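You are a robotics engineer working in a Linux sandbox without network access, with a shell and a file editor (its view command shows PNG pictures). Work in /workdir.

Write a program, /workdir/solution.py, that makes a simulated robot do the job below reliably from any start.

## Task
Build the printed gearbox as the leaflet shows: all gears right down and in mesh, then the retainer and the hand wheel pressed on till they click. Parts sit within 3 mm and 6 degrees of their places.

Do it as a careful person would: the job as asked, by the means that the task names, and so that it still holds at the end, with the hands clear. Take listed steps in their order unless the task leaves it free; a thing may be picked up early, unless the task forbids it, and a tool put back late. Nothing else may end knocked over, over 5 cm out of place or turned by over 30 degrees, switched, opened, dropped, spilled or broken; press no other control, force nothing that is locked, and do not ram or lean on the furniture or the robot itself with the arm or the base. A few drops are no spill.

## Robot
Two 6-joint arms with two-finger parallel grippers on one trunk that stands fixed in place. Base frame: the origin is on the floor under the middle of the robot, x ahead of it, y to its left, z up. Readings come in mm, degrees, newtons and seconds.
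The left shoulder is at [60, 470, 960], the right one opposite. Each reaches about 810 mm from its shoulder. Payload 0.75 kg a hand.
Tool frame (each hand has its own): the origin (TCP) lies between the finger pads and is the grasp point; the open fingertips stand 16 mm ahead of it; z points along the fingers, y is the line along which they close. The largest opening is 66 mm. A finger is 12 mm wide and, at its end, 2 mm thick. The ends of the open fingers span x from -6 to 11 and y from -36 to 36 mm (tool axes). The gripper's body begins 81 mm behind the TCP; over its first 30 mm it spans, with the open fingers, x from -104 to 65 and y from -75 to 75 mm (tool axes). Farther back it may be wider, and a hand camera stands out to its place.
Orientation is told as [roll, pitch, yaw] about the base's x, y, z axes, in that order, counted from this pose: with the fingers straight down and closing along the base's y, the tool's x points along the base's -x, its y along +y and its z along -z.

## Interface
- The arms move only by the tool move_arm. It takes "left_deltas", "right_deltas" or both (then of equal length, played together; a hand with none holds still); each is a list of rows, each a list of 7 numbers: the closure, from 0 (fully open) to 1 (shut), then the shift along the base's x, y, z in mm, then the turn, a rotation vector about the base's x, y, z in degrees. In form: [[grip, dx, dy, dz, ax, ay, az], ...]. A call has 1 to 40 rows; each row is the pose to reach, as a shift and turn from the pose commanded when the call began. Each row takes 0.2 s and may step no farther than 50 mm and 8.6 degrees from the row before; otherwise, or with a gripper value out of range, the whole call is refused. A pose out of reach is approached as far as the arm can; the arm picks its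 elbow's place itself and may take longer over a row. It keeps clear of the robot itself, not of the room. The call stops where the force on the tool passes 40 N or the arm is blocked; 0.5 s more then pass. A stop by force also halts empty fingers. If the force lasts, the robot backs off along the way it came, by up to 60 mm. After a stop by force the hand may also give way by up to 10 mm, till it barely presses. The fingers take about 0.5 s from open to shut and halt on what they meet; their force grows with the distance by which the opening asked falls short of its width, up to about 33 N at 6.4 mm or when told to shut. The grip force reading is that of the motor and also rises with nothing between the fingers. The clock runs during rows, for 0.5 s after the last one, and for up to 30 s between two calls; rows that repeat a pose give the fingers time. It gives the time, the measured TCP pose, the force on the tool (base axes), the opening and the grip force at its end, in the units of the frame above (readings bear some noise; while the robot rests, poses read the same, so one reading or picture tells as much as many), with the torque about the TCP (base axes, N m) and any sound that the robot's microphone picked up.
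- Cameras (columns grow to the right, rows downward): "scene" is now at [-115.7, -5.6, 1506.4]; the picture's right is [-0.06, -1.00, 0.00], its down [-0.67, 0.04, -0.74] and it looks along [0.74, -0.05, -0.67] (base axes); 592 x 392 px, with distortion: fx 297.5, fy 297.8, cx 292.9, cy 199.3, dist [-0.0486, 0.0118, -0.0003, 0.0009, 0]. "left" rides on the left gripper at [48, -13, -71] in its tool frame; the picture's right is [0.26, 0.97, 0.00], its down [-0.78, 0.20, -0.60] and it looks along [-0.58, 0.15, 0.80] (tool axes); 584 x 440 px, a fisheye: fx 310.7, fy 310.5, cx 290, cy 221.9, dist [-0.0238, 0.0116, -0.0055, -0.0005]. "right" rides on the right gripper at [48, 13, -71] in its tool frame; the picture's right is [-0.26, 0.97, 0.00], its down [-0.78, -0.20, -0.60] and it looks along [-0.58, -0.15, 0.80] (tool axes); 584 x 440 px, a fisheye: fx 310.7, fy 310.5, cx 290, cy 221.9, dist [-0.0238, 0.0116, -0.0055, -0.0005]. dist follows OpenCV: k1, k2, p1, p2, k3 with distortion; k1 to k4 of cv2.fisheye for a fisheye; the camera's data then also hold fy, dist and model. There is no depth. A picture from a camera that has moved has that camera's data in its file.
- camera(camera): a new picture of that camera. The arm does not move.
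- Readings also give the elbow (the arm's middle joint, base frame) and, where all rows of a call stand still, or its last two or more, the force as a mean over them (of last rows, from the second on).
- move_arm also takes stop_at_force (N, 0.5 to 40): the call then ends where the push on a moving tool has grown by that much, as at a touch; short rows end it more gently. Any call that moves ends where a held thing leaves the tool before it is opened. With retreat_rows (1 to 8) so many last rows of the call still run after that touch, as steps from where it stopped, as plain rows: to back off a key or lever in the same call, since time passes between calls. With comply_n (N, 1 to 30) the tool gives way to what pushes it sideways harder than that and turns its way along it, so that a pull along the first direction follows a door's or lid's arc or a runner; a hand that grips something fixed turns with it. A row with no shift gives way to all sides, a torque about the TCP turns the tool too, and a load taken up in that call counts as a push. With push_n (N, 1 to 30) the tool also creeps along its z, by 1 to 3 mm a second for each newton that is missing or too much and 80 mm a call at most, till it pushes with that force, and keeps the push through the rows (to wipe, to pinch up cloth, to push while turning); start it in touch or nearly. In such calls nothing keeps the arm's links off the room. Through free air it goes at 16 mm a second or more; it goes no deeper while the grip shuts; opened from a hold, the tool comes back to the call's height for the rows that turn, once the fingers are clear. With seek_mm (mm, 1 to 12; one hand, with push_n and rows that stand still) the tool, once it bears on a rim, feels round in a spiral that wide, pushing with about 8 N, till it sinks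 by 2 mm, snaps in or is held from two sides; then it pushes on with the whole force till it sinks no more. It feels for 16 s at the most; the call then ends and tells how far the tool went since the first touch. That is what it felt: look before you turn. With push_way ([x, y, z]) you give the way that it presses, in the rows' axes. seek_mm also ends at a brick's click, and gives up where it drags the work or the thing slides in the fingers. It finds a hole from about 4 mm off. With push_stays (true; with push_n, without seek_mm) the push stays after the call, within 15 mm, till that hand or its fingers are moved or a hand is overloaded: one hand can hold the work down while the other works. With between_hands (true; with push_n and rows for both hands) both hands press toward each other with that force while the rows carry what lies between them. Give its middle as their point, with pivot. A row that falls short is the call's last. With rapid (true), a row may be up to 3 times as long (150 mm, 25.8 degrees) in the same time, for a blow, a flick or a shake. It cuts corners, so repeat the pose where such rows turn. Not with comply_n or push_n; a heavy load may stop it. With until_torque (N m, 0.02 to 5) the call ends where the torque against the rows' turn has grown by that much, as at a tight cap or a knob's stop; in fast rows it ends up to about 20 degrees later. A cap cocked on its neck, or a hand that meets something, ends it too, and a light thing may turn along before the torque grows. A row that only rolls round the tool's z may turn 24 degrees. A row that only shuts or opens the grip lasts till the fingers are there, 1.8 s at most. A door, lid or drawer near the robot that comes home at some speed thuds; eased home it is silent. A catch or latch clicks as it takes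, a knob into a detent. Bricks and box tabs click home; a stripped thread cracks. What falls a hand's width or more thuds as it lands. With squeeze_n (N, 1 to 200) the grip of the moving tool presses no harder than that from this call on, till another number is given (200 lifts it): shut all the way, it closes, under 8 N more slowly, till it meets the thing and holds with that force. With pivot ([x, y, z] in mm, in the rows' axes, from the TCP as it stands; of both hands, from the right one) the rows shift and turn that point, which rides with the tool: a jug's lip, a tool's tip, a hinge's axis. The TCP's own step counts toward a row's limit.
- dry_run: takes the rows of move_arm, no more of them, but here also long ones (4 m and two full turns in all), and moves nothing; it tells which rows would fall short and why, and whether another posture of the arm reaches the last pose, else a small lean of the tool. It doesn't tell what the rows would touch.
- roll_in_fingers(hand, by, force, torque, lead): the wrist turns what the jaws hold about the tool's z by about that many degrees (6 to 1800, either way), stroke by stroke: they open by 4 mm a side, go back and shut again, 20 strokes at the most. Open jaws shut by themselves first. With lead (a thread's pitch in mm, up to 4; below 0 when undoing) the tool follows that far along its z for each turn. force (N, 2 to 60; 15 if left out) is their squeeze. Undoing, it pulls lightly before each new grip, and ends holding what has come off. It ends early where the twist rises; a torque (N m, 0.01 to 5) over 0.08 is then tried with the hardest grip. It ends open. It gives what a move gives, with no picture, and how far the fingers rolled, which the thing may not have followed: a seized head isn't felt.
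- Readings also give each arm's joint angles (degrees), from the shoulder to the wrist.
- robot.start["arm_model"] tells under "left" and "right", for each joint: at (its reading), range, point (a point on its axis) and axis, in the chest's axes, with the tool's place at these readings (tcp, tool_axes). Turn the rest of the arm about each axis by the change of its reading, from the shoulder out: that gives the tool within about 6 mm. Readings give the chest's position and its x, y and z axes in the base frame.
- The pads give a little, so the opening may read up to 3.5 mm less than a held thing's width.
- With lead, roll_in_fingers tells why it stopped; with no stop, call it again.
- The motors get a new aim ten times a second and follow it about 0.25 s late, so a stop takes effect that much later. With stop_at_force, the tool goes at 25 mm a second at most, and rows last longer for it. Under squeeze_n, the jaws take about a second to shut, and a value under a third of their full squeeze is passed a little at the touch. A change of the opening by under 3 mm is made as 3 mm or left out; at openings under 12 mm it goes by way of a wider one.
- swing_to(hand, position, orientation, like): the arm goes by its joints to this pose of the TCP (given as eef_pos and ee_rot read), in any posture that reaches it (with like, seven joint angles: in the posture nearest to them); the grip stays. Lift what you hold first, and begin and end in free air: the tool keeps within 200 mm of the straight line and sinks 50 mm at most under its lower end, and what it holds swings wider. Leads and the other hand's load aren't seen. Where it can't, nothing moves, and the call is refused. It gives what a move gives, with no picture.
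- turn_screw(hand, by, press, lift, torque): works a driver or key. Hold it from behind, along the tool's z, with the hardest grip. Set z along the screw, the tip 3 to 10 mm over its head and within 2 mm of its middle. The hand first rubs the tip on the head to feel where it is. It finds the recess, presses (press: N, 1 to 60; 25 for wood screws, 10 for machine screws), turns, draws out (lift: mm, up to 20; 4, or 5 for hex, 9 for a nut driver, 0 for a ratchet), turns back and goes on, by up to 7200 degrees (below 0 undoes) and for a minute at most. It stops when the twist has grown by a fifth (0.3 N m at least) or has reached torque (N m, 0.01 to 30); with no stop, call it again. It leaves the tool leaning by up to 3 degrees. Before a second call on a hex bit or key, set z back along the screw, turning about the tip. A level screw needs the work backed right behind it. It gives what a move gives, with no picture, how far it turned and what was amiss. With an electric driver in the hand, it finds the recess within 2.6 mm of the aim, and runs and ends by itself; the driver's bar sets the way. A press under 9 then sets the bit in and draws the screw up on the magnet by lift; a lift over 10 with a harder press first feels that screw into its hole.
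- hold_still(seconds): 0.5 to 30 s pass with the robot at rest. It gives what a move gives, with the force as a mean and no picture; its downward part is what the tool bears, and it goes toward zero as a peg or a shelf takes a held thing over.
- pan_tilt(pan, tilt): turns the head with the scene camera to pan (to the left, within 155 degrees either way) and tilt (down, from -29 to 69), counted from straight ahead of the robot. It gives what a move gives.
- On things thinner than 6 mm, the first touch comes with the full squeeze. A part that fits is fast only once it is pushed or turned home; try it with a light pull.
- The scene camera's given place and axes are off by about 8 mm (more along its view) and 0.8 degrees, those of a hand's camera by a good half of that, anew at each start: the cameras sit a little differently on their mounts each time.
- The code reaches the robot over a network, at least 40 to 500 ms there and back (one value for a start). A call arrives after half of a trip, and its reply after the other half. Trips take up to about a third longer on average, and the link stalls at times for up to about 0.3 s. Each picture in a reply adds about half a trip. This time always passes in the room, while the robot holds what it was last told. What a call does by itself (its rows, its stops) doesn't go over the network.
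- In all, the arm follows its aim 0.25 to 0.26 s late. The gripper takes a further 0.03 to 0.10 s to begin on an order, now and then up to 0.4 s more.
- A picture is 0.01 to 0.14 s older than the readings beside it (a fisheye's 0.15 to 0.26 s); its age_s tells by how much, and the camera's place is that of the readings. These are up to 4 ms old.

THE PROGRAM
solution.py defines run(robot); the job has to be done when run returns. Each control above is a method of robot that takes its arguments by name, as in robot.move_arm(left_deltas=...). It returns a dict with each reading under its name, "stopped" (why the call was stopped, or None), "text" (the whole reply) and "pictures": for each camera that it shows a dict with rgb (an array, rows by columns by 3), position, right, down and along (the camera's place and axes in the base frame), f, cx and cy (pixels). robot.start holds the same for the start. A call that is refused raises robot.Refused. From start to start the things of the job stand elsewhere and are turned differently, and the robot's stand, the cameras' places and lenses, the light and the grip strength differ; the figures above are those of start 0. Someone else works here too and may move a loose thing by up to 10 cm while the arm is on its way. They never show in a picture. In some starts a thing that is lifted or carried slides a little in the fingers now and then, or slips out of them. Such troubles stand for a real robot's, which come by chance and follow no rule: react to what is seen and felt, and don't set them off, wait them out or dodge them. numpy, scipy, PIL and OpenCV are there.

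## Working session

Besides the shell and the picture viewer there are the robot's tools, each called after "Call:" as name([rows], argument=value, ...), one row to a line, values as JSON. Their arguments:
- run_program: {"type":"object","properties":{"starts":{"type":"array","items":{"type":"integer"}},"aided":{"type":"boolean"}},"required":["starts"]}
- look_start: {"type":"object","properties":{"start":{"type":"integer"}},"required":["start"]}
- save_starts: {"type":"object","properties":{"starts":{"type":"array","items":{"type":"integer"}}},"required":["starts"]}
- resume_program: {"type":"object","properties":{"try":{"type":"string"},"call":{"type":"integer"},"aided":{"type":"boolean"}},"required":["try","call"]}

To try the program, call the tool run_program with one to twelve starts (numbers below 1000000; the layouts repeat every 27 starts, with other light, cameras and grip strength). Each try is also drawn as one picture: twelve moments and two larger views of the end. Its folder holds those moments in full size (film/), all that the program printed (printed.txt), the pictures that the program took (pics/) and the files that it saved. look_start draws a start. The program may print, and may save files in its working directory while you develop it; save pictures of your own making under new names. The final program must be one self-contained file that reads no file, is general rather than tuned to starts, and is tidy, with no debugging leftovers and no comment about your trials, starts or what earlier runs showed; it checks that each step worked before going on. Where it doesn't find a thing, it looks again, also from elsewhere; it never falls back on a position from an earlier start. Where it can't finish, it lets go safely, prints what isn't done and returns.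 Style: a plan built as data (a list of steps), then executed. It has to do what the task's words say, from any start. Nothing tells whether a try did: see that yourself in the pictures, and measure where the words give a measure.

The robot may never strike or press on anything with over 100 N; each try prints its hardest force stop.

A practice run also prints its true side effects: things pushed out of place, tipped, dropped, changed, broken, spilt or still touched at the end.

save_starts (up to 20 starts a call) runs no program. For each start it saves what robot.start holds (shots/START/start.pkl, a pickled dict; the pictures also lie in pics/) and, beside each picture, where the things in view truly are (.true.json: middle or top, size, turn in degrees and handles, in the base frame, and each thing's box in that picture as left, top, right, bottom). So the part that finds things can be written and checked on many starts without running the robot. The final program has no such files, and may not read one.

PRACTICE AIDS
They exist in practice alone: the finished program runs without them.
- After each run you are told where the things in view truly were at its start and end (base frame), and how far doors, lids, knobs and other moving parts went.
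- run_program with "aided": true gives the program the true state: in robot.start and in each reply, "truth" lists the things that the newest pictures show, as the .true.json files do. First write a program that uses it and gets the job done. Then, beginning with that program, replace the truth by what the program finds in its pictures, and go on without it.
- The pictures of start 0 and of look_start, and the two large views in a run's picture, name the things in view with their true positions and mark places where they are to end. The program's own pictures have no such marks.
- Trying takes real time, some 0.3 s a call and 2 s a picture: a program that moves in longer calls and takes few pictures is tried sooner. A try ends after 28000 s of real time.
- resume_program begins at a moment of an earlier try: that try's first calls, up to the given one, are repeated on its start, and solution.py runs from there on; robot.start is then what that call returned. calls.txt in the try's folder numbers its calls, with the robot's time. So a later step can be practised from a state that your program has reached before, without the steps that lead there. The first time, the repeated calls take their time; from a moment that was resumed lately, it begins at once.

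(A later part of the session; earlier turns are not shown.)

```bash
cd /workdir && cat src/g_bench.py
```

```text
# ---------------------------------------------------------------- the bench


@dataclass(eq=False)
class Part(Body):
    kind: Kind = None
    seat: np.ndarray = None  # where on the base it has been put
    score: float = 0.0
    handicap: float = 0.0  # for lying in an unusual way
    far: float = np.inf  # from how far away it was last measured

    @property
    def middle(self):
        return apply(self.pose, self.shape.middle)


def tilt_of(pose):
    return angle_between(pose[:3, 2], UP)


def yaw_of(pose):
    return bearing(swing(pose[:3, 2], UP) @ pose[:3, 0])


def colour_share(view, likeness, body, others=()):
    """The share of the body in sight that has its colour, and the share of it that is in sight."""
    local = apply(body.local(view), body.shape.skin[:: len(body.shape.skin) // 400 + 1])
    pixels = view.project(local)
    free = view.shows(pixels) & ~view.hidden(local, [*view.fingers, *others])
    return (float(view.sample(likeness, pixels[free][None]).mean()) if free.any() else 0.0), float(free.mean())


class Bench:
    """What is known of the base, the board and the parts."""

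    def __init__(self, base_pose):
        self.base = Body(BASE.shape, base_pose)
        self.board = Body(BOARD, base_pose)
        self.parts, self.last_seen = [], {}

    def loose(self, kind=None):
        return [p for p in self.parts if p.seat is None and kind in (None, p.kind)]

    def placed(self, kind=None):
        return [p for p in self.parts if p.seat is not None and kind in (None, p.kind)]

    def forget(self, part):
        if part in self.parts:
            self.parts.remove(part)
            self.last_seen[part.kind] = part.middle

    def floor(self, points, margin=0.0):
        on_board = (np.abs(apply(inverse(self.board.pose), points)[..., :2]) < BOARD_SIZE[:2] / 2 + margin).all(-1)
        return self.board.pose[2, 3] - BOARD_SIZE[2] * ~on_board

    def support(self, point):
        on_base = np.linalg.norm((point - self.base.pose[:3, 3])[:2]) < 58
        return self.base.pose[2, 3] + PLATE if on_base else self.floor(point)

    def lies(self, kind, point):
        """The ways in which a part may lie here: upright, leaning on the board's edge, toppled, or propped by anything."""
        shape, top, floor = kind.shape, self.board.pose[2, 3], self.support(point)
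        local = apply(inverse(self.board.pose), point)[:2]
        beyond = np.abs(local) - BOARD_SIZE[:2] / 2
        lies, propped = [(floor, attitudes(shape), 0.0)], abs(beyond.max()) < shape.radius + 14
        if propped:
            table, outward = top - BOARD_SIZE[2], yaw_of(self.board.pose) + bearing(np.sign(local) * (beyond == beyond.max()))
            lies += [(top + table - self.floor(point), attitudes(shape), 0.0),
                     (table, attitudes(shape, (6, 12, 20) if shape.radius > 45 else (15, 24, 33), outward), 0.02)]
        if kind.rests:
            lies.append((floor, attitudes(shape, kind.rests), 0.06))
        near = [b for b in [self.base, *self.parts] if np.linalg.norm((b.pose[:3, 3] - point)[:2]) > 22 or b is self.base]
        if propped or any(np.linalg.norm((apply(b.pose, b.shape.corners) - point)[:, :2], axis=1).min() < shape.radius for b in near):
            lies.append((floor, attitudes(shape, (10, 20) if shape.radius > 45 else (14, 28, 42, 65, 90)), 0.12))
        return lies

    def grounded(self, part):
        """The part's pose, raised where a picture has put it into its floor."""
        corners = apply(part.pose, part.shape.corners)
        return shifted(part.pose, UP * max((self.floor(corners, -12) - corners[:, 2]).max(), 0))

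    def seats(self, kind):
        """The free places of a kind, in the base's frame."""
        spots = [PIN_CIRCLE * direction(120 * k) for k in range(3)] if kind is PLANET else [np.zeros(3)]
        spots = [spot + UP * kind.seat for spot in spots]
        return [s for s in spots if all(np.linalg.norm(s - p.seat) > 10 for p in self.placed(kind))]

    def slide_base(self, pose):
        """Notes that the base, with all that is on it, stands under this pose; gives the change."""
        change = frame(turn(z=yaw_of(pose)), [*pose[:2, 3], self.base.pose[2, 3]]) @ inverse(self.base.pose)
        for body in [self.base, *self.placed()]:
            body.pose = change @ body.pose
        return change

    def phase(self, kind):
        """The yaw, up to its symmetry, at which a part fits in with the others; None if any will do."""
        yaw = yaw_of(self.base.pose)
        if kind is PLANET and self.placed(SUN):
            return 2 * yaw + 15 - yaw_of(self.placed(SUN)[0].pose)
        if kind is RING:
            teeth = [direction(36 * (yaw + 5 + wrap(yaw_of(p.pose) - yaw, 30) / 3)) for p in self.placed(PLANET)]
            return bearing(np.sum(teeth, axis=0)) / 36
        return yaw if kind is RETAINER else None

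    def likeness(self, view):
        """The colour maps of a picture, less the fingers, the placed parts and all that lies beyond the work."""
        pixels = np.stack(np.meshgrid(*[np.arange(1.5, n, 4) for n in view.size]), -1).reshape(-1, 2)
        spot = apply(inverse(self.board.pose), view.on_level(pixels, self.board.pose[2, 3] + 25))
        rays = view.ray(pixels) @ view.pose[:3, :3] * 1500
        off = (spot[:, 0] > 170) | (spot[:, 0] < -340) | (np.abs(spot[:, 1]) > 400) | view.hidden(rays, view.fingers)
        grid = (-1, len(np.arange(1.5, view.size[0], 4)))

        def spread(mask):
            return cv2.resize(cv2.dilate(mask.reshape(grid).astype(np.float32), np.ones((2, 2))), view.size)

        maps, usable = colour_maps(view, view.white), 1 - spread(off)
        return {kind: maps[kind.colour] * usable * (1 - spread(view.hidden(rays, self.placed(kind)))) for kind in KINDS}

    def survey(self, view, kinds=KINDS):
        """Brings the loose parts of these kinds up to date with a picture."""
        maps, eye = self.likeness(view), view.pose[:3, 3]
        for kind in kinds:
            known, room, found, shape = self.loose(kind), kind.count - len(self.placed(kind)), [], kind.shape
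            others = [Body(p.shape, p.pose, used=False) for p in [self.base, *self.parts] if getattr(p, "kind", None) is not kind]
            spots = [p.middle for p in known if colour_share(view, maps[kind], p)[0] > 0.4]
            peaks = colour_peaks(view, maps[kind], shape, self.board.pose[2, 3], self.board.pose[:3, 3], 420)[: 2 * room + 1 if room else 0]
            spots += [peak for peak in peaks if all(angle_between(peak - eye, spot - eye) > 800 / np.linalg.norm(spot - eye) for spot in spots)]
            for spot in spots:
                far, lies = np.linalg.norm(spot - eye), self.lies(kind, spot)
                same = next((p for p in known if np.linalg.norm((p.middle - spot)[:2]) < 30), None)
                if far > 480 or any(np.linalg.norm((p.middle - spot)[:2]) < 22 for p in found):
                    continue
                if same and same.far < 0.85 * far and colour_share(view, maps[kind], same)[0] > 0.6:
                    continue
                if same:
                    lies.insert(0, (apply(same.pose, shape.corners)[:, 2].min(), [same.pose[:3, :3]], same.handicap))
                body, score, handicap = identify(view, maps[kind], shape, spot, lies, others)
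                if body is None:
                    continue
                score -= max(far - 250, 0) / 1000 + 0.6 * max(0.9 - colour_share(view, maps[kind], body)[1], 0)
                for _ in range(2 if far > 200 and tilt_of(body.pose) < 5 else 0):
                    body.pose = resting(view, shape, body.pose[:3, :3], apply(body.pose, shape.middle), self.support(body.pose[:3, 3]))
                if score > 0.48:
                    found.append(Part(shape, body.pose, kind=kind, score=score, handicap=handicap, far=far))
            found.sort(key=lambda p: -p.score)
            found = [p for k, p in enumerate(found) if all(np.linalg.norm(p.middle - other.middle) > 22 for other in found[:k])]
            for part in known:
                share, in_sight = colour_share(view, maps[kind], part, [p for p in self.parts if p.kind is not kind])
                gone = in_sight > 0.6 and share < 0.25 and np.linalg.norm(part.middle - eye) < 480
                if gone:
                    self.last_seen[kind] = part.middle
                elif all(np.linalg.norm(p.middle - part.middle) > 22 for p in found):
                    part.score *= 0.98
                    found.append(part)
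            found.sort(key=lambda p: -p.score)
            self.parts = [p for p in self.parts if p not in known] + found[:room]


class Room:
    """What a hand and its load have to keep clear of."""

    AMPLE = 14.0

    def __init__(self, bench, skip=None):
        self.bench = bench
        points = np.vstack([apply(b.pose, b.shape.skin) for b in [bench.base, *bench.parts] if b is not skip])
        self.tree, self.top = cKDTree(points), points[:, 2].max()

    def over_floor(self, points):
        """Height over the board or table; beside and behind the board taller things are allowed for, and before it the robot."""
        x, y, z = np.moveaxis(apply(inverse(self.bench.board.pose), points), -1, 0)
        beyond = np.minimum(np.maximum(310 - np.abs(y), z - 125), np.maximum(165 + 0.15 * z - x, z - 260))
        trunk = np.maximum(points[..., 0] - TRUNK_FRONT, points[..., 2] - TRUNK_TOP)
        return np.minimum(points[..., 2] - self.bench.floor(points, 2) + 1.5, np.minimum(beyond, trunk))

    def gap(self, pose, cloud):
        points, margins = apply(pose, cloud[0]), cloud[1]
        low = points[:, 2] < self.top + self.AMPLE
        things = self.tree.query(points[low], distance_upper_bound=self.AMPLE + 5)[0] - margins[low]
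        return min((self.over_floor(points) - margins).min(), things.min(initial=self.AMPLE))


# ---------------------------------------------------------------- planning a move

HEADINGS = np.arange(0, 360, 5.0)
LEANS = np.arange(-85, 86, 5.0)
LEAST_GAP = 2.5
RELEASE = 7.0  # how much wider than a part the fingers open to let it go


@dataclass(eq=False)
class Move:
    """How a hand takes a part and where it lets go of it."""

    cost: float
    hand: Hand
    part: Part
    hold: np.ndarray  # the part's pose in the tool's frame
    opening: float
    goal: np.ndarray
    seat: np.ndarray  # the goal's place on the base; None if the part is only set down, to be taken anew
    drop: float  # how far short of its goal it has to be let go

    @property
    def grasp(self):
        return self.part.pose @ inverse(self.hold)

    @property
    def home(self):
        return self.seat is not None


@functools.cache
def grasps(kind):
    """Tool poses in the part's frame, by heading and by style; and each style's lean and rank."""
    styles = list(itertools.product(LEANS, range(len(kind.grips)), (1, -1) if kind.grip_radius else (0,)))
    poses = []
    for lean, rank, side in styles:
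        (floor, depth), slope = kind.grips[rank], np.sin(np.radians(lean))
        tip = np.array([depth * slope * min(1, 45 / max(abs(lean), 1)), side * kind.grip_radius, floor + 5 * abs(slope)])
        poses.append(frame(leaning(0, lean), tip - leaning(0, lean) @ TIP))
    return np.array([frame(turn(z=h)) @ np.array(poses) for h in HEADINGS]), *np.array(styles).T[:2]


def before(grasp):
    """Where a hand waits and looks before it goes in to this grasp."""
    result = grasp.copy()
    closing = grasp[..., :3, 1]
    result[..., :3, 3] += 26 * unit(UP - closing * closing[..., 2:]) - 18 * grasp[..., :3, 2]
    return result


def crowding(gap):
    return np.inf if gap < LEAST_GAP else 1.5 * max(0.0, 1 - (gap - LEAST_GAP) / 7) ** 2


class Planner:
    """Chooses the hand, the grasp and, where one grasp won't do, a spot to set the part down."""

    HULL = np.vstack([HAND_BODY.corners, FINGER_SOLIDS[0][:4]])

    def __init__(self, bench, hands):
        self.bench, self.hands = bench, hands
        self.failed = []  # grasps that came to nothing

    def reach_costs(self, hand, room, tools, others):
        costs = np.maximum(strain(hand.solve(tools)), strain(hand.solve(others)))
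        corners = tools[..., None, :3, 3] + self.HULL @ np.swapaxes(tools[..., :3, :3], -1, -2)
        return np.where(room.over_floor(corners).min(-1) > 2, costs, np.inf)

    def place_costs(self, hand, room, tools, kind, home):
        return self.reach_costs(hand, room, tools, shifted(tools, UP * (kind.entry - kind.seat + 13 if home else 25)))

    @staticmethod
    def pick_crowding(room, kind, tool, hold):
        """What it costs to bring the fingers round the part, and how far to open them for it."""
        options = []
        for spare, cost in ((22, 0), (14, 0.3), (8, 0.9)):
            cloud = hand_cloud(kind.width + spare)
            own = (kind.shape.tree.query(apply(inverse(hold), cloud[0]), distance_upper_bound=8)[0] - cloud[1]).min()
            gap = min(room.gap(tool, cloud), room.gap(before(tool), cloud)) if own > 0.8 else 0
            options.append((cost + crowding(gap), kind.width + spare))
            if options[-1][0] < cost + 0.3:
                break
        return min(options)

    @staticmethod
    def place_crowding(hand, room, tool, kind, home):
        """What it costs to take the fingers down to the place, and how far short of it they have to let go."""
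        camera, tip = apply(shifted(tool, UP * (kind.entry - kind.seat)), np.array([hand.mount[:3, 3], TIP]))
        blind = home and room.tree.query(np.linspace(camera, tip, 20)[:16], distance_upper_bound=6)[0].min() < 6
        for drop in (0, 4, 8, 12, 16, 20) if home and kind is PLANET else (0,):
            gap = Room.AMPLE
            for rise, spare in ((0, 0), (0, RELEASE), (8, 0), (16, 0), (30, 0)):
                if gap > LEAST_GAP:
                    gap = min(gap, room.gap(shifted(tool, UP * (drop + rise)), hand_cloud(kind.width + spare)) + spare / 3)
            if gap > LEAST_GAP:
                break
        return crowding(gap) + drop / 8 + 1.5 * blind, drop

    def pick_costs(self, hand, room, picks):
        costs = self.reach_costs(hand, room, picks, before(picks)) + 3 * picks[..., 2, 1] ** 2
        for grasp in self.failed:
            costs += np.exp(-(((picks - grasp)[..., :3, :] / [0.7, 0.7, 0.7, 40]) ** 2).sum((-1, -2)))
        return costs + np.minimum(np.abs(hand.solve(before(picks)) - hand.q).max(-1), 40) / 100

    def best(self, hand, part, spot, seat, limit=np.inf, openings=None):
        """The best move of this part to this spot with one grasp, if there is one that costs less than the limit."""
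        kind, room, home = part.kind, Room(self.bench, part), seat is not None
        poses, leans, ranks = grasps(kind)
        phase, start = self.bench.phase(kind) if home else None, self.bench.grounded(part)
        picks, places = spun(start, -(phase or 0)) @ poses, frame(at=spot) @ poses
        pick_cost = self.pick_costs(hand, room, picks)
        place_cost = self.place_costs(hand, room, places, kind, home) + 0.7 * ranks
        place_cost += ((np.abs(leans) - 33) / 30) ** 2 + np.where(leans >= 15, 0, np.inf if home else 0.5)
        index = np.arange(len(HEADINGS))
        turns = (index[None] - index[:, None]) * 5
        pair_cost = np.where(turns % (5 if phase is None else kind.shape.period) == 0, np.abs(wrap(turns)) / 400, np.inf)
        openings, drops = {} if openings is None else openings, {}
        for key, (cost, _) in openings.items():
            pick_cost[key] += cost
        total = pick_cost.T[:, :, None] + place_cost.T[:, None] + pair_cost
        least = total.min((1, 2))
        while least.min() < limit:
            style = least.argmin()
            k, h = np.unravel_index(total[style].argmin(), pair_cost.shape)
            hold = inverse(picks[k, style]) @ start
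            if (k, style) not in openings:
                openings[k, style] = self.pick_crowding(room, kind, picks[k, style], hold)
                total[style, k] += openings[k, style][0]
            elif (h, style) not in drops:
                cost, drops[h, style] = self.place_crowding(hand, room, places[h, style], kind, home)
                total[style, :, h] += cost
            else:
                return Move(least[style], hand, part, hold, openings[k, style][1], places[h, style] @ hold, seat, drops[h, style])
            least[style] = total[style].min()
        return None

    def direct(self, parts, seat, limit=np.inf):
        best = None
        for hand, part in itertools.product(self.hands, parts):
            best = self.best(hand, part, apply(self.bench.base.pose, seat), seat, best.cost if best else limit) or best
        return best

    def free_spots(self, part, near):
        """Level spots with room all round for a part, the nearest to a point first."""
        bench, radius = self.bench, np.linalg.norm(part.shape.skin[:, :2], axis=1).max()
        spots = apply(bench.board.pose, block(np.arange(-200, 100, 25.0), np.arange(-225, 226, 25.0), [0]))
        spots[:, 2] = bench.floor(spots)
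        level = bench.floor(spots, radius + 10) == bench.floor(spots, -radius - 6)
        things = cKDTree(Room(bench, part).tree.data[:, :2])
        spots = spots[level & (things.query(spots[:, :2])[0] > radius + 22)]
        return spots[np.argsort(np.linalg.norm(spots - near, axis=1))]

    def by_way_of(self, part, seat, limit=np.inf):
        """The best move of a part to a spot from which one more grasp takes it home."""
        best, good, openings = None, 0, {hand: {} for hand in self.hands}
        for spot in self.free_spots(part, self.bench.base.pose[:3, 3]):
            for hand in self.hands:
                move = self.best(hand, part, spot, None, best.cost if best else limit, openings[hand])
                if move:
                    start, part.pose = part.pose, move.goal
                    onward = self.direct([part], seat, (best.cost if best else limit) - move.cost)
                    part.pose = start
                    if onward:
                        move.cost += onward.cost
                        best = move
            good += best is not None
            if good > 8:
                break
        return best

    def choose(self, kind, parts):
        """The next move for one of these parts, toward the free place that is hardest to reach."""
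        shoulder = min((hand.shoulder for hand in self.hands), key=lambda s: np.linalg.norm(s - parts[0].middle))
        seat = max(self.bench.seats(kind), key=lambda s: np.linalg.norm(apply(self.bench.base.pose, s) - shoulder))
        best = self.direct(parts, seat)
        if best is None or best.cost > 6:
            for part in parts:
                best = self.by_way_of(part, seat, best.cost - 2.5 * best.home if best else np.inf) or best
        return best

    def put(self, hand, spot, seat, like=None):
        """The best move to this spot of what the hand holds, as it holds it, and turned about like this pose."""
        kind, room, home = hand.part.kind, Room(self.bench, hand.part), seat is not None
        phase = self.bench.phase(kind) if home else None
        yaws = np.arange(0, 360, 2.5)
        goals = np.array([frame(turn(z=yaw + (phase or 0)), spot) for yaw in yaws])
        tools = goals @ inverse(hand.hold)
        costs = self.place_costs(hand, room, tools, kind, home)
        costs += np.abs(wrap(yaws + (phase or 0) - yaw_of(hand.tool @ hand.hold if like is None else like))) / 200
        if phase is not None:
            amiss = np.abs(wrap(yaws, kind.shape.period))
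            costs += np.where(amiss <= kind.play, amiss / 15, np.inf)
        best = None
        for k in np.argsort(costs):
            if not costs[k] < (best.cost if best else np.inf):
                break
            cost, drop = self.place_crowding(hand, room, tools[k], kind, home)
            if costs[k] + cost < (best.cost if best else np.inf):
                best = Move(costs[k] + cost, hand, hand.part, hand.hold, hand.opening, goals[k], seat, drop)
        return best

    def put_aside(self, hand):
        """A move that stands the held part on a free spot near by."""
        for spot in self.free_spots(hand.part, hand.tool[:3, 3]):
            move = self.put(hand, spot, None)
            if move and move.cost < 3:
                return move
        return None
```

```bash
cd /workdir && sed -n 1,300p src/h_job.py
```

```text
# ---------------------------------------------------------------- getting about and looking

PARK = {side: frame(leaning(-25 * sign, 15), [390, 340 * sign, 1000]) for side, sign in (("left", 1), ("right", -1))}
FIRST_LOOKS = [(330, 0, 15), (250, 35, 25), (230, -30, 25), (215, 0, 38)]  # distance, heading off the arm's line, lean
SWEEP = [(x, y, 0.0) for x in (40, -110, -230) for y in (-240, -120, 0, 120, 240)]  # where to search, from the board's middle


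def find_base(view, near, within, levels, colours=()):
    """The base, as far as this picture tells its pose; parts of these colours may be on it."""
    maps, best, best_score = colour_maps(view, view.white), None, 0.5 - 0.1 * bool(colours)
    likeness = np.max([maps[colour] for colour in (BASE.colour, *colours)], axis=0)
    for level in levels:
        for peak in colour_peaks(view, likeness, BASE.shape, level, near, within)[:3]:
            body, score, _ = identify(view, likeness, BASE.shape, peak, [(level, attitudes(BASE.shape), 0)])
            if score > best_score:
                best, best_score = body, score
    return best


def calibrate(hands, sightings):
    """Finds the joints' offsets from sightings (hand, joint readings, base in the camera's frame); gives the base's pose."""
    mounts = [hand.mount for hand in hands]
    doubt = np.r_[30, 30, 30, 10, np.tile([0.4, 0.7, 0.7, 2, 2, 2, 0.4, 0.4, 0.4, 0.4, 0.4, 0.4], len(hands))]

    def sighted():
        return [hand.tool_at(q) @ hand.mount @ seen for hand, q, seen in sightings]

    def unpack(x):
        for hand, mount, own in zip(hands, mounts, x[4:].reshape(-1, 12)):
            hand.offsets, hand.mount = own[:6], twist(own[6:]) @ mount
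        return frame(turn(z=yaw_of(guess) + x[3]), guess[:3, 3] + x[:3])

    def misses(x):
        base = unpack(x)
        gaps = np.array([difference(spun(pose, wrap(yaw_of(pose) - yaw_of(base), 120) - yaw_of(pose) + yaw_of(base)), base) for pose in sighted()])
        return np.r_[(gaps / [0.8, 0.8, 0.8, 0.3, 0.3, 0.3]).ravel(), x / doubt]

    guess = sighted()[0]
    base = unpack(least_squares(misses, np.zeros(len(doubt)), loss="soft_l1", f_scale=2, x_scale=doubt).x)
    if sum(np.linalg.norm(pose[:3, 3] - base[:3, 3]) > 6 for pose in sighted()) > 1:
        raise Trouble("the base doesn't stay where it is seen")
    return base


class Scout:
    """Takes the hands about the bench, and keeps what is known of it up to date."""

    def __init__(self, robot):
        self.robot = robot
        self.hands = [Hand(robot, side) for side in ("left", "right")]
        self.bench = self.planner = None
        self.luck = np.random.default_rng(0)  # varies a look that is repeated

    def travel(self, hand, goal):
        """Takes the hand to a pose, with the other one out of its way."""
        for other in self.hands:
            if other is not hand and np.linalg.norm(other.tool[:3, 3] - PARK[other.side][:3, 3]) > 40:
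                self.carry(other, PARK[other.side])
        self.carry(hand, goal)

    def carry(self, hand, goal):
        """Takes the hand to a pose by the lowest way that is clear."""
        hand.drift = np.eye(4)
        room, start = Room(self.bench, hand.part), hand.tool
        points, margins = hand_cloud(round(hand.opening))
        if hand.part:
            load = apply(hand.hold, hand.part.shape.skin[::3])
            points, margins = np.vstack([points, load]), np.r_[margins, np.zeros(len(load))]
        low, high = sorted([start[2, 3], goal[2, 3]])
        for level in [low, *np.arange(low + 15, high, 25), *(high + np.array([0, 12, 25, 40, 60, 85, 120, 160]))]:
            ups, downs = [[shifted(p, UP * rise) for rise in np.linspace(0, max(level - p[2, 3], 0), 4)] for p in (start, goal)]
            path = hand.solve(np.array(ups + downs[::-1]))
            path[:4] += hand.q - path[0]
            steps = int(np.linalg.norm(ups[-1][:3, 3] - downs[-1][:3, 3]) / 12 + np.abs(path[3] - path[4]).max() / 5) + 2
            across = (hand.tool_at(q) for q in np.linspace(path[3], path[4], steps))
            if path[:, 2].min() > 16 and all(room.gap(pose, (points, margins)) > 9 for pose in across):
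                keep = np.abs(np.diff(path, axis=0)).max(1) > 1e-3
                if keep.any() and not hand.follow(list(path[1:][keep]), 28):
                    raise Trouble(f"the {hand.side} arm was stopped on its way")
                return
        raise Trouble(f"there is no clear way for the {hand.side} arm")

    def view_of(self, point, far, height, heading=0, lean=25, hand=None):
        """A picture of a point by an empty hand, from about this far and with the fingertips at least this high over it."""
        options, room = [], Room(self.bench)
        for own in [hand] if hand else [h for h in self.hands if not h.part]:
            way = np.linalg.norm(own.tool[:3, 3] - point) / 250
            for turned, leaned, farther in itertools.product((0, -15, 15, -30, 30), (0, -10, 10, 20), (0, 25, 50, 90)):
                pose = own.aiming(point, far + farther, bearing(point - own.shoulder) + heading + turned, lean + leaned)
                cost = strain(own.solve(pose)) + abs(turned) / 30 + abs(leaned) / 20 + farther / 60 + way
                if apply(pose, TIP)[2] > point[2] + height and cost < np.inf:
                    options.append((cost, own, pose))
        for _, own, pose in sorted(options, key=lambda option: option[0]):
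            if room.gap(pose, hand_cloud(WIDEST)) > 12:
                self.travel(own, pose)
                if own.opening < WIDEST - 4:
                    own.set_opening(WIDEST)
                return own.look()
        raise Trouble("no hand can get a view")

    def spot_base(self):
        """Notes the base's rough place, as the head's camera and then a hand's shows it."""
        for tilt in (None, 45, 55, 35):
            if tilt:
                self.robot.pan_tilt(pan=0, tilt=tilt)
            view = View(self.robot.camera(camera="scene")["pictures"]["scene"])
            view.white = white_of(view)
            base = find_base(view, np.array([500.0, 0, 0]), 300, (725, 750, 775))
            if base:
                self.bench, near = Bench(frame(at=base.pose[:3, 3])), base.pose[:3, 3]
                base = find_base(self.view_of(near, 330, 180, 0, 15), near, 130, near[2] + np.arange(-48, 49, 12))
            if base:
                self.bench = Bench(frame(at=base.pose[:3, 3]))
                return
        raise Trouble("the base is not to be seen")

    def first_looks(self, hand):
        """Pictures of the base from several sides, by which the camera's place on the hand is measured too."""
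        looks, mounts = [], []
        for far, heading, lean in FIRST_LOOKS:
            view = self.view_of(self.bench.base.pose[:3, 3], far, 105, heading * hand.outward, lean, hand)
            view.pose = hand.mount
            looks.append((hand, hand.q, view))
            mounts.append(fit_mount(view, hand.opening))
        good = [untwist(inverse(hand.mount) @ mount) for mount, sharp in mounts if sharp > 0.85 * max(s for _, s in mounts)]
        hand.mount = hand.mount @ twist(np.median(good, axis=0))
        return looks

    def get_bearings(self):
        """Finds the base, learns how the arms and their cameras truly stand, and notes where the parts are."""
        for hand in self.hands:
            hand.set_opening(WIDEST)
            hand.swing(hand.solve(PARK[hand.side]))
        self.spot_base()
        bench = self.bench
        looks, sightings = [look for hand in self.hands for look in self.first_looks(hand)], []
        for hand, q, view in looks:
            view.pose, view.fingers = hand.tool_at(q) @ hand.mount, hand.fingers()
            base = find_base(view, bench.base.pose[:3, 3], 70, bench.base.pose[2, 3] + np.array([-7, 7]))
            if base:
                base.doubt = (10, 10, 10, 5, 5, 5)
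                fit(view, [base])
                base.pose = spun(base.pose, wrap(yaw_of(base.pose), 120) - yaw_of(base.pose))
                sightings.append((hand, q, base.local(view)))
        if any(sum(sighting[0] is hand for sighting in sightings) < 2 for hand in self.hands):
            raise Trouble("the hands' cameras don't show the base")
        bench.base.pose = bench.board.pose = calibrate(self.hands, sightings)
        for hand, q, view in looks:
            view.pose, view.fingers = hand.tool_at(q) @ hand.mount, hand.fingers()
        for _, _, view in looks[:: len(FIRST_LOOKS)]:
            bench.board.doubt = (6, 6, 0.01, 0.01, 0.01, 1)
            fit(view, [bench.board], None, (8, 6, 4, 3, 2))
        for _, _, view in looks:
            bench.survey(view)
        self.planner = Planner(bench, self.hands)

    def examine(self, part, hand=None, heading=0, lean=20):
        """Measures a loose part anew from near by; where it isn't there, it is forgotten."""
        view = self.view_of(part.middle, 125 + part.shape.radius, 40, heading, lean, hand)
        part.far = np.inf
        self.bench.survey(view)
        self.bench.forget(part)
        return next((p for p in self.bench.loose(part.kind) if p.far < 260 and np.linalg.norm(p.middle - part.middle) < 25), None)

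    def take_stock(self, kinds):
        """Searches till no part of these kinds is missing, and looks closely at those that seem to lie askew."""
        bench = self.bench
        for kind in kinds:
            near = bench.last_seen.get(kind, bench.base.pose[:3, 3])
            points = sorted(apply(bench.board.pose, np.array(SWEEP)), key=lambda point: np.linalg.norm(point - near))
            for point, far, heading in [(near, 210, 0), (near, 260, 35), *[(point, 250, 0) for point in points]]:
                if sum(p.kind is kind for p in bench.parts) < kind.count:
                    with contextlib.suppress(Trouble):
                        bench.survey(self.view_of(np.r_[point[:2], bench.floor(point)], far, 90, heading, 20))
            for _ in range(2 * kind.count):
                doubtful = [p for p in bench.loose(kind) if p.far > 200 and (tilt_of(p.pose) > 5 or p.score < 0.6)]
                if doubtful:
                    self.examine(doubtful[0])

    def anchor(self, view, load=None):
        """Corrects the camera's pose and the base's by the picture; tells whether the work showed well enough."""
        bench, guess, placed = self.bench, view.pose, self.bench.placed()
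        fixed, maps = [bench.base, *placed], colour_maps(view, view.white)
        poses = [body.pose for body in fixed]
        shades = [Body(load.shape, load.pose, held=True, used=False)] if load else []
        for part in placed:
            part.doubt = (0.1, 0.1, 0.3, 0.1, 0.1, 3)
        tried = []

        def try_from(camera, gears):
            view.pose = camera
            for part, pose in zip(placed, gears):
                part.pose = pose
            fit(view, fixed + shades, (3, 3, 3, 0.6, 0.6, 1), (9, 7, 5, 4, 3, 2, 1.5, 1.2, 1.2))
            seen = sum(body.seen for body in fixed)
            tried.append((sum(body.match * body.seen for body in fixed) / max(seen, 120), view.pose, [part.pose for part in placed]))
            tried.sort(key=lambda t: -t[0])

        for shift, gear_turn in [(np.zeros(3), 0), *[(np.zeros(3), a) for a in (10, -10)], *[(7 * direction(a), 0) for a in range(0, 360, 60)]]:
            try_from(shifted(guess, shift), [spun(pose, gear_turn * part.kind.gearing) for part, pose in zip(placed, poses[1:])])
            if len(tried) in (1, 3) and tried[0][0] > (0.56 if len(tried) == 1 else 0.44):
                break
        else:
            for _ in range(2):
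                try_from(*tried[0][1:])
        match, view.pose, turned = tried[0]
        for part, pose, new in zip(placed, poses[1:], turned):
            part.pose = frame(turn(z=yaw_of(new)), pose[:3, 3])
        shares = np.array([colour_share(view, maps[getattr(b, "kind", BASE).colour], b, [o for o in fixed + shades if o is not b]) for b in fixed])
        sighted = guess @ inverse(view.pose) @ bench.base.pose
        moved = np.linalg.norm(sighted[:3, 3] - bench.base.pose[:3, 3])
        bench.match, bench.share = match, shares[:, 0] @ shares[:, 1] / (shares[:, 1].sum() + 1e-6)
        if match > (0.32 if moved < 5 else 0.4) and bench.share > 0.42:
            view.pose = bench.slide_base(sighted) @ view.pose
            return True
        view.pose = guess
        for body, pose in zip(fixed, poses):
            body.pose = pose
        return False

    def view_of_work(self):
        """An anchored picture of the base with all that is on it; where the base has been moved, it is looked for."""
        bench = self.bench
        for far, heading in ((170, 0), (260, 0), (320, 25), (320, -25)):
            view = self.view_of(bench.base.pose[:3, 3] + 20 * UP, far, 60, heading)
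            if self.anchor(view):
                return view
            start = bench.base.pose
            base = find_base(view, start[:3, 3], 140, [start[2, 3]], [part.kind.colour for part in bench.placed()])
            for spin in (wrap(yaw_of(base.pose) - yaw_of(start), 120), 0, 12, -12, 24, -24) if base else ():
                bench.slide_base(frame(turn(z=yaw_of(start) + spin), base.pose[:3, 3]))
                if self.anchor(view):
                    return view
            bench.slide_base(start)
        raise Trouble("the base is not to be seen")


# ---------------------------------------------------------------- the work


class Job(Scout):
    """Takes parts, and puts them home."""

    def weigh_up(self, hand, view, thorough=False):
        """Measures how the part sits in the fingers."""
        part, start = hand.part, inverse(hand.mount) @ hand.hold
        if not hand.holds:
            raise Trouble(f"the {part.kind.name} is not in the fingers")
        others = [Body(b.shape, b.pose, used=False) for b in [self.bench.base, *self.bench.placed()]]
        likeness, tried = colour_maps(view, view.white)[part.kind.colour], []

        def slid(angle, shift):
            return inverse(hand.mount) @ frame(turn(y=angle), TIP + shift) @ frame(at=-TIP) @ hand.hold

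        down = -7 * hand.tool[2, :3]
        spins = (0, -10, 10) if part.shape.period == 30 else (0, -3.3, 3.3)
        near = [spun(slid(angle, 0), spin) for angle in (0, -9, 9) for spin in spins]
        wide = [spun(slid(angle, shift), spin) for angle in (0, -15, 15, -32, 32) for shift in (0, down) for spin in spins]
        for guesses, enough in (([start], np.inf if thorough else 0.88 * part.score), (near, 0.42), (wide, 0)):
            for guess in guesses:
                tried.append(Body(part.shape, guess, (3, 3, 3, *[3 if guesses is wide else 1] * 2, 5), held=True))
                fit(view, [tried[-1], *others], None, (4, 3, 2, 1.5, 1.2, 1.2) if guess is start else (10, 8, 6, 4, 3, 2, 1.5, 1.2))
            best = max(tried, key=lambda b: b.match - 0.006 * min(angle_between(b.pose[:3, 2], start[:3, 2]), 10))
            if best.match > enough:
                break
        if colour_share(view, likeness, best, others)[0] < 0.45 or best.match < 0.2:
            raise Trouble(f"it can't be seen how the {part.kind.name} sits in the fingers")
        hand.hold, part.score = hand.mount @ best.pose, best.match
        return best

    def approach(self, kind):
        """Plans the next move, with its part freshly measured by the hand that is to take it."""
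        bench, fresh, looker = self.bench, None, None
        for attempt in range(8):
            if not fresh:
                self.take_stock([kind])
            parts = bench.loose(kind)
            if not parts:
                raise Trouble(f"the {kind.name} is not to be seen")
            move = (fresh and self.planner.choose(kind, [fresh])) or self.planner.choose(kind, parts)
            if move is None:
                for part in parts:
                    self.examine(part, None, self.luck.uniform(-50, 50))
                raise Trouble(f"there is no way to take the {kind.name}")
            hand, heading = move.hand, bearing(move.grasp[:3, 1]) - 90
            if move.part is fresh and hand is looker:
                if attempt > 2 or (fresh.score > 0.68 and abs(wrap(bearing(hand.tool[:3, 1]) - 90 - heading)) < 60):
                    return move
            heading = np.clip(wrap(heading - bearing(move.part.middle - hand.shoulder)), -110, 110) + attempt * self.luck.uniform(-12, 12)
            fresh, looker = self.examine(move.part, hand, heading, 28), hand
        raise Trouble(f"the {kind.name} doesn't stay where it is seen")

    def follow_part(self, hand, part):
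        """Corrects the pose of a part before the fingers by a picture; tells whether it is still there."""
        view, tried = hand.look(), []
        others = [Body(b.shape, b.pose, used=False) for b in [self.bench.base, *self.bench.parts] if b is not part]
        likeness = colour_maps(view, view.white)[part.kind.colour]
        if colour_share(view, likeness, part, others)[1] < 0.25:
            return True
        for shift in (np.zeros(3), *[4 * direction(a) for a in range(0, 360, 90)]):
```

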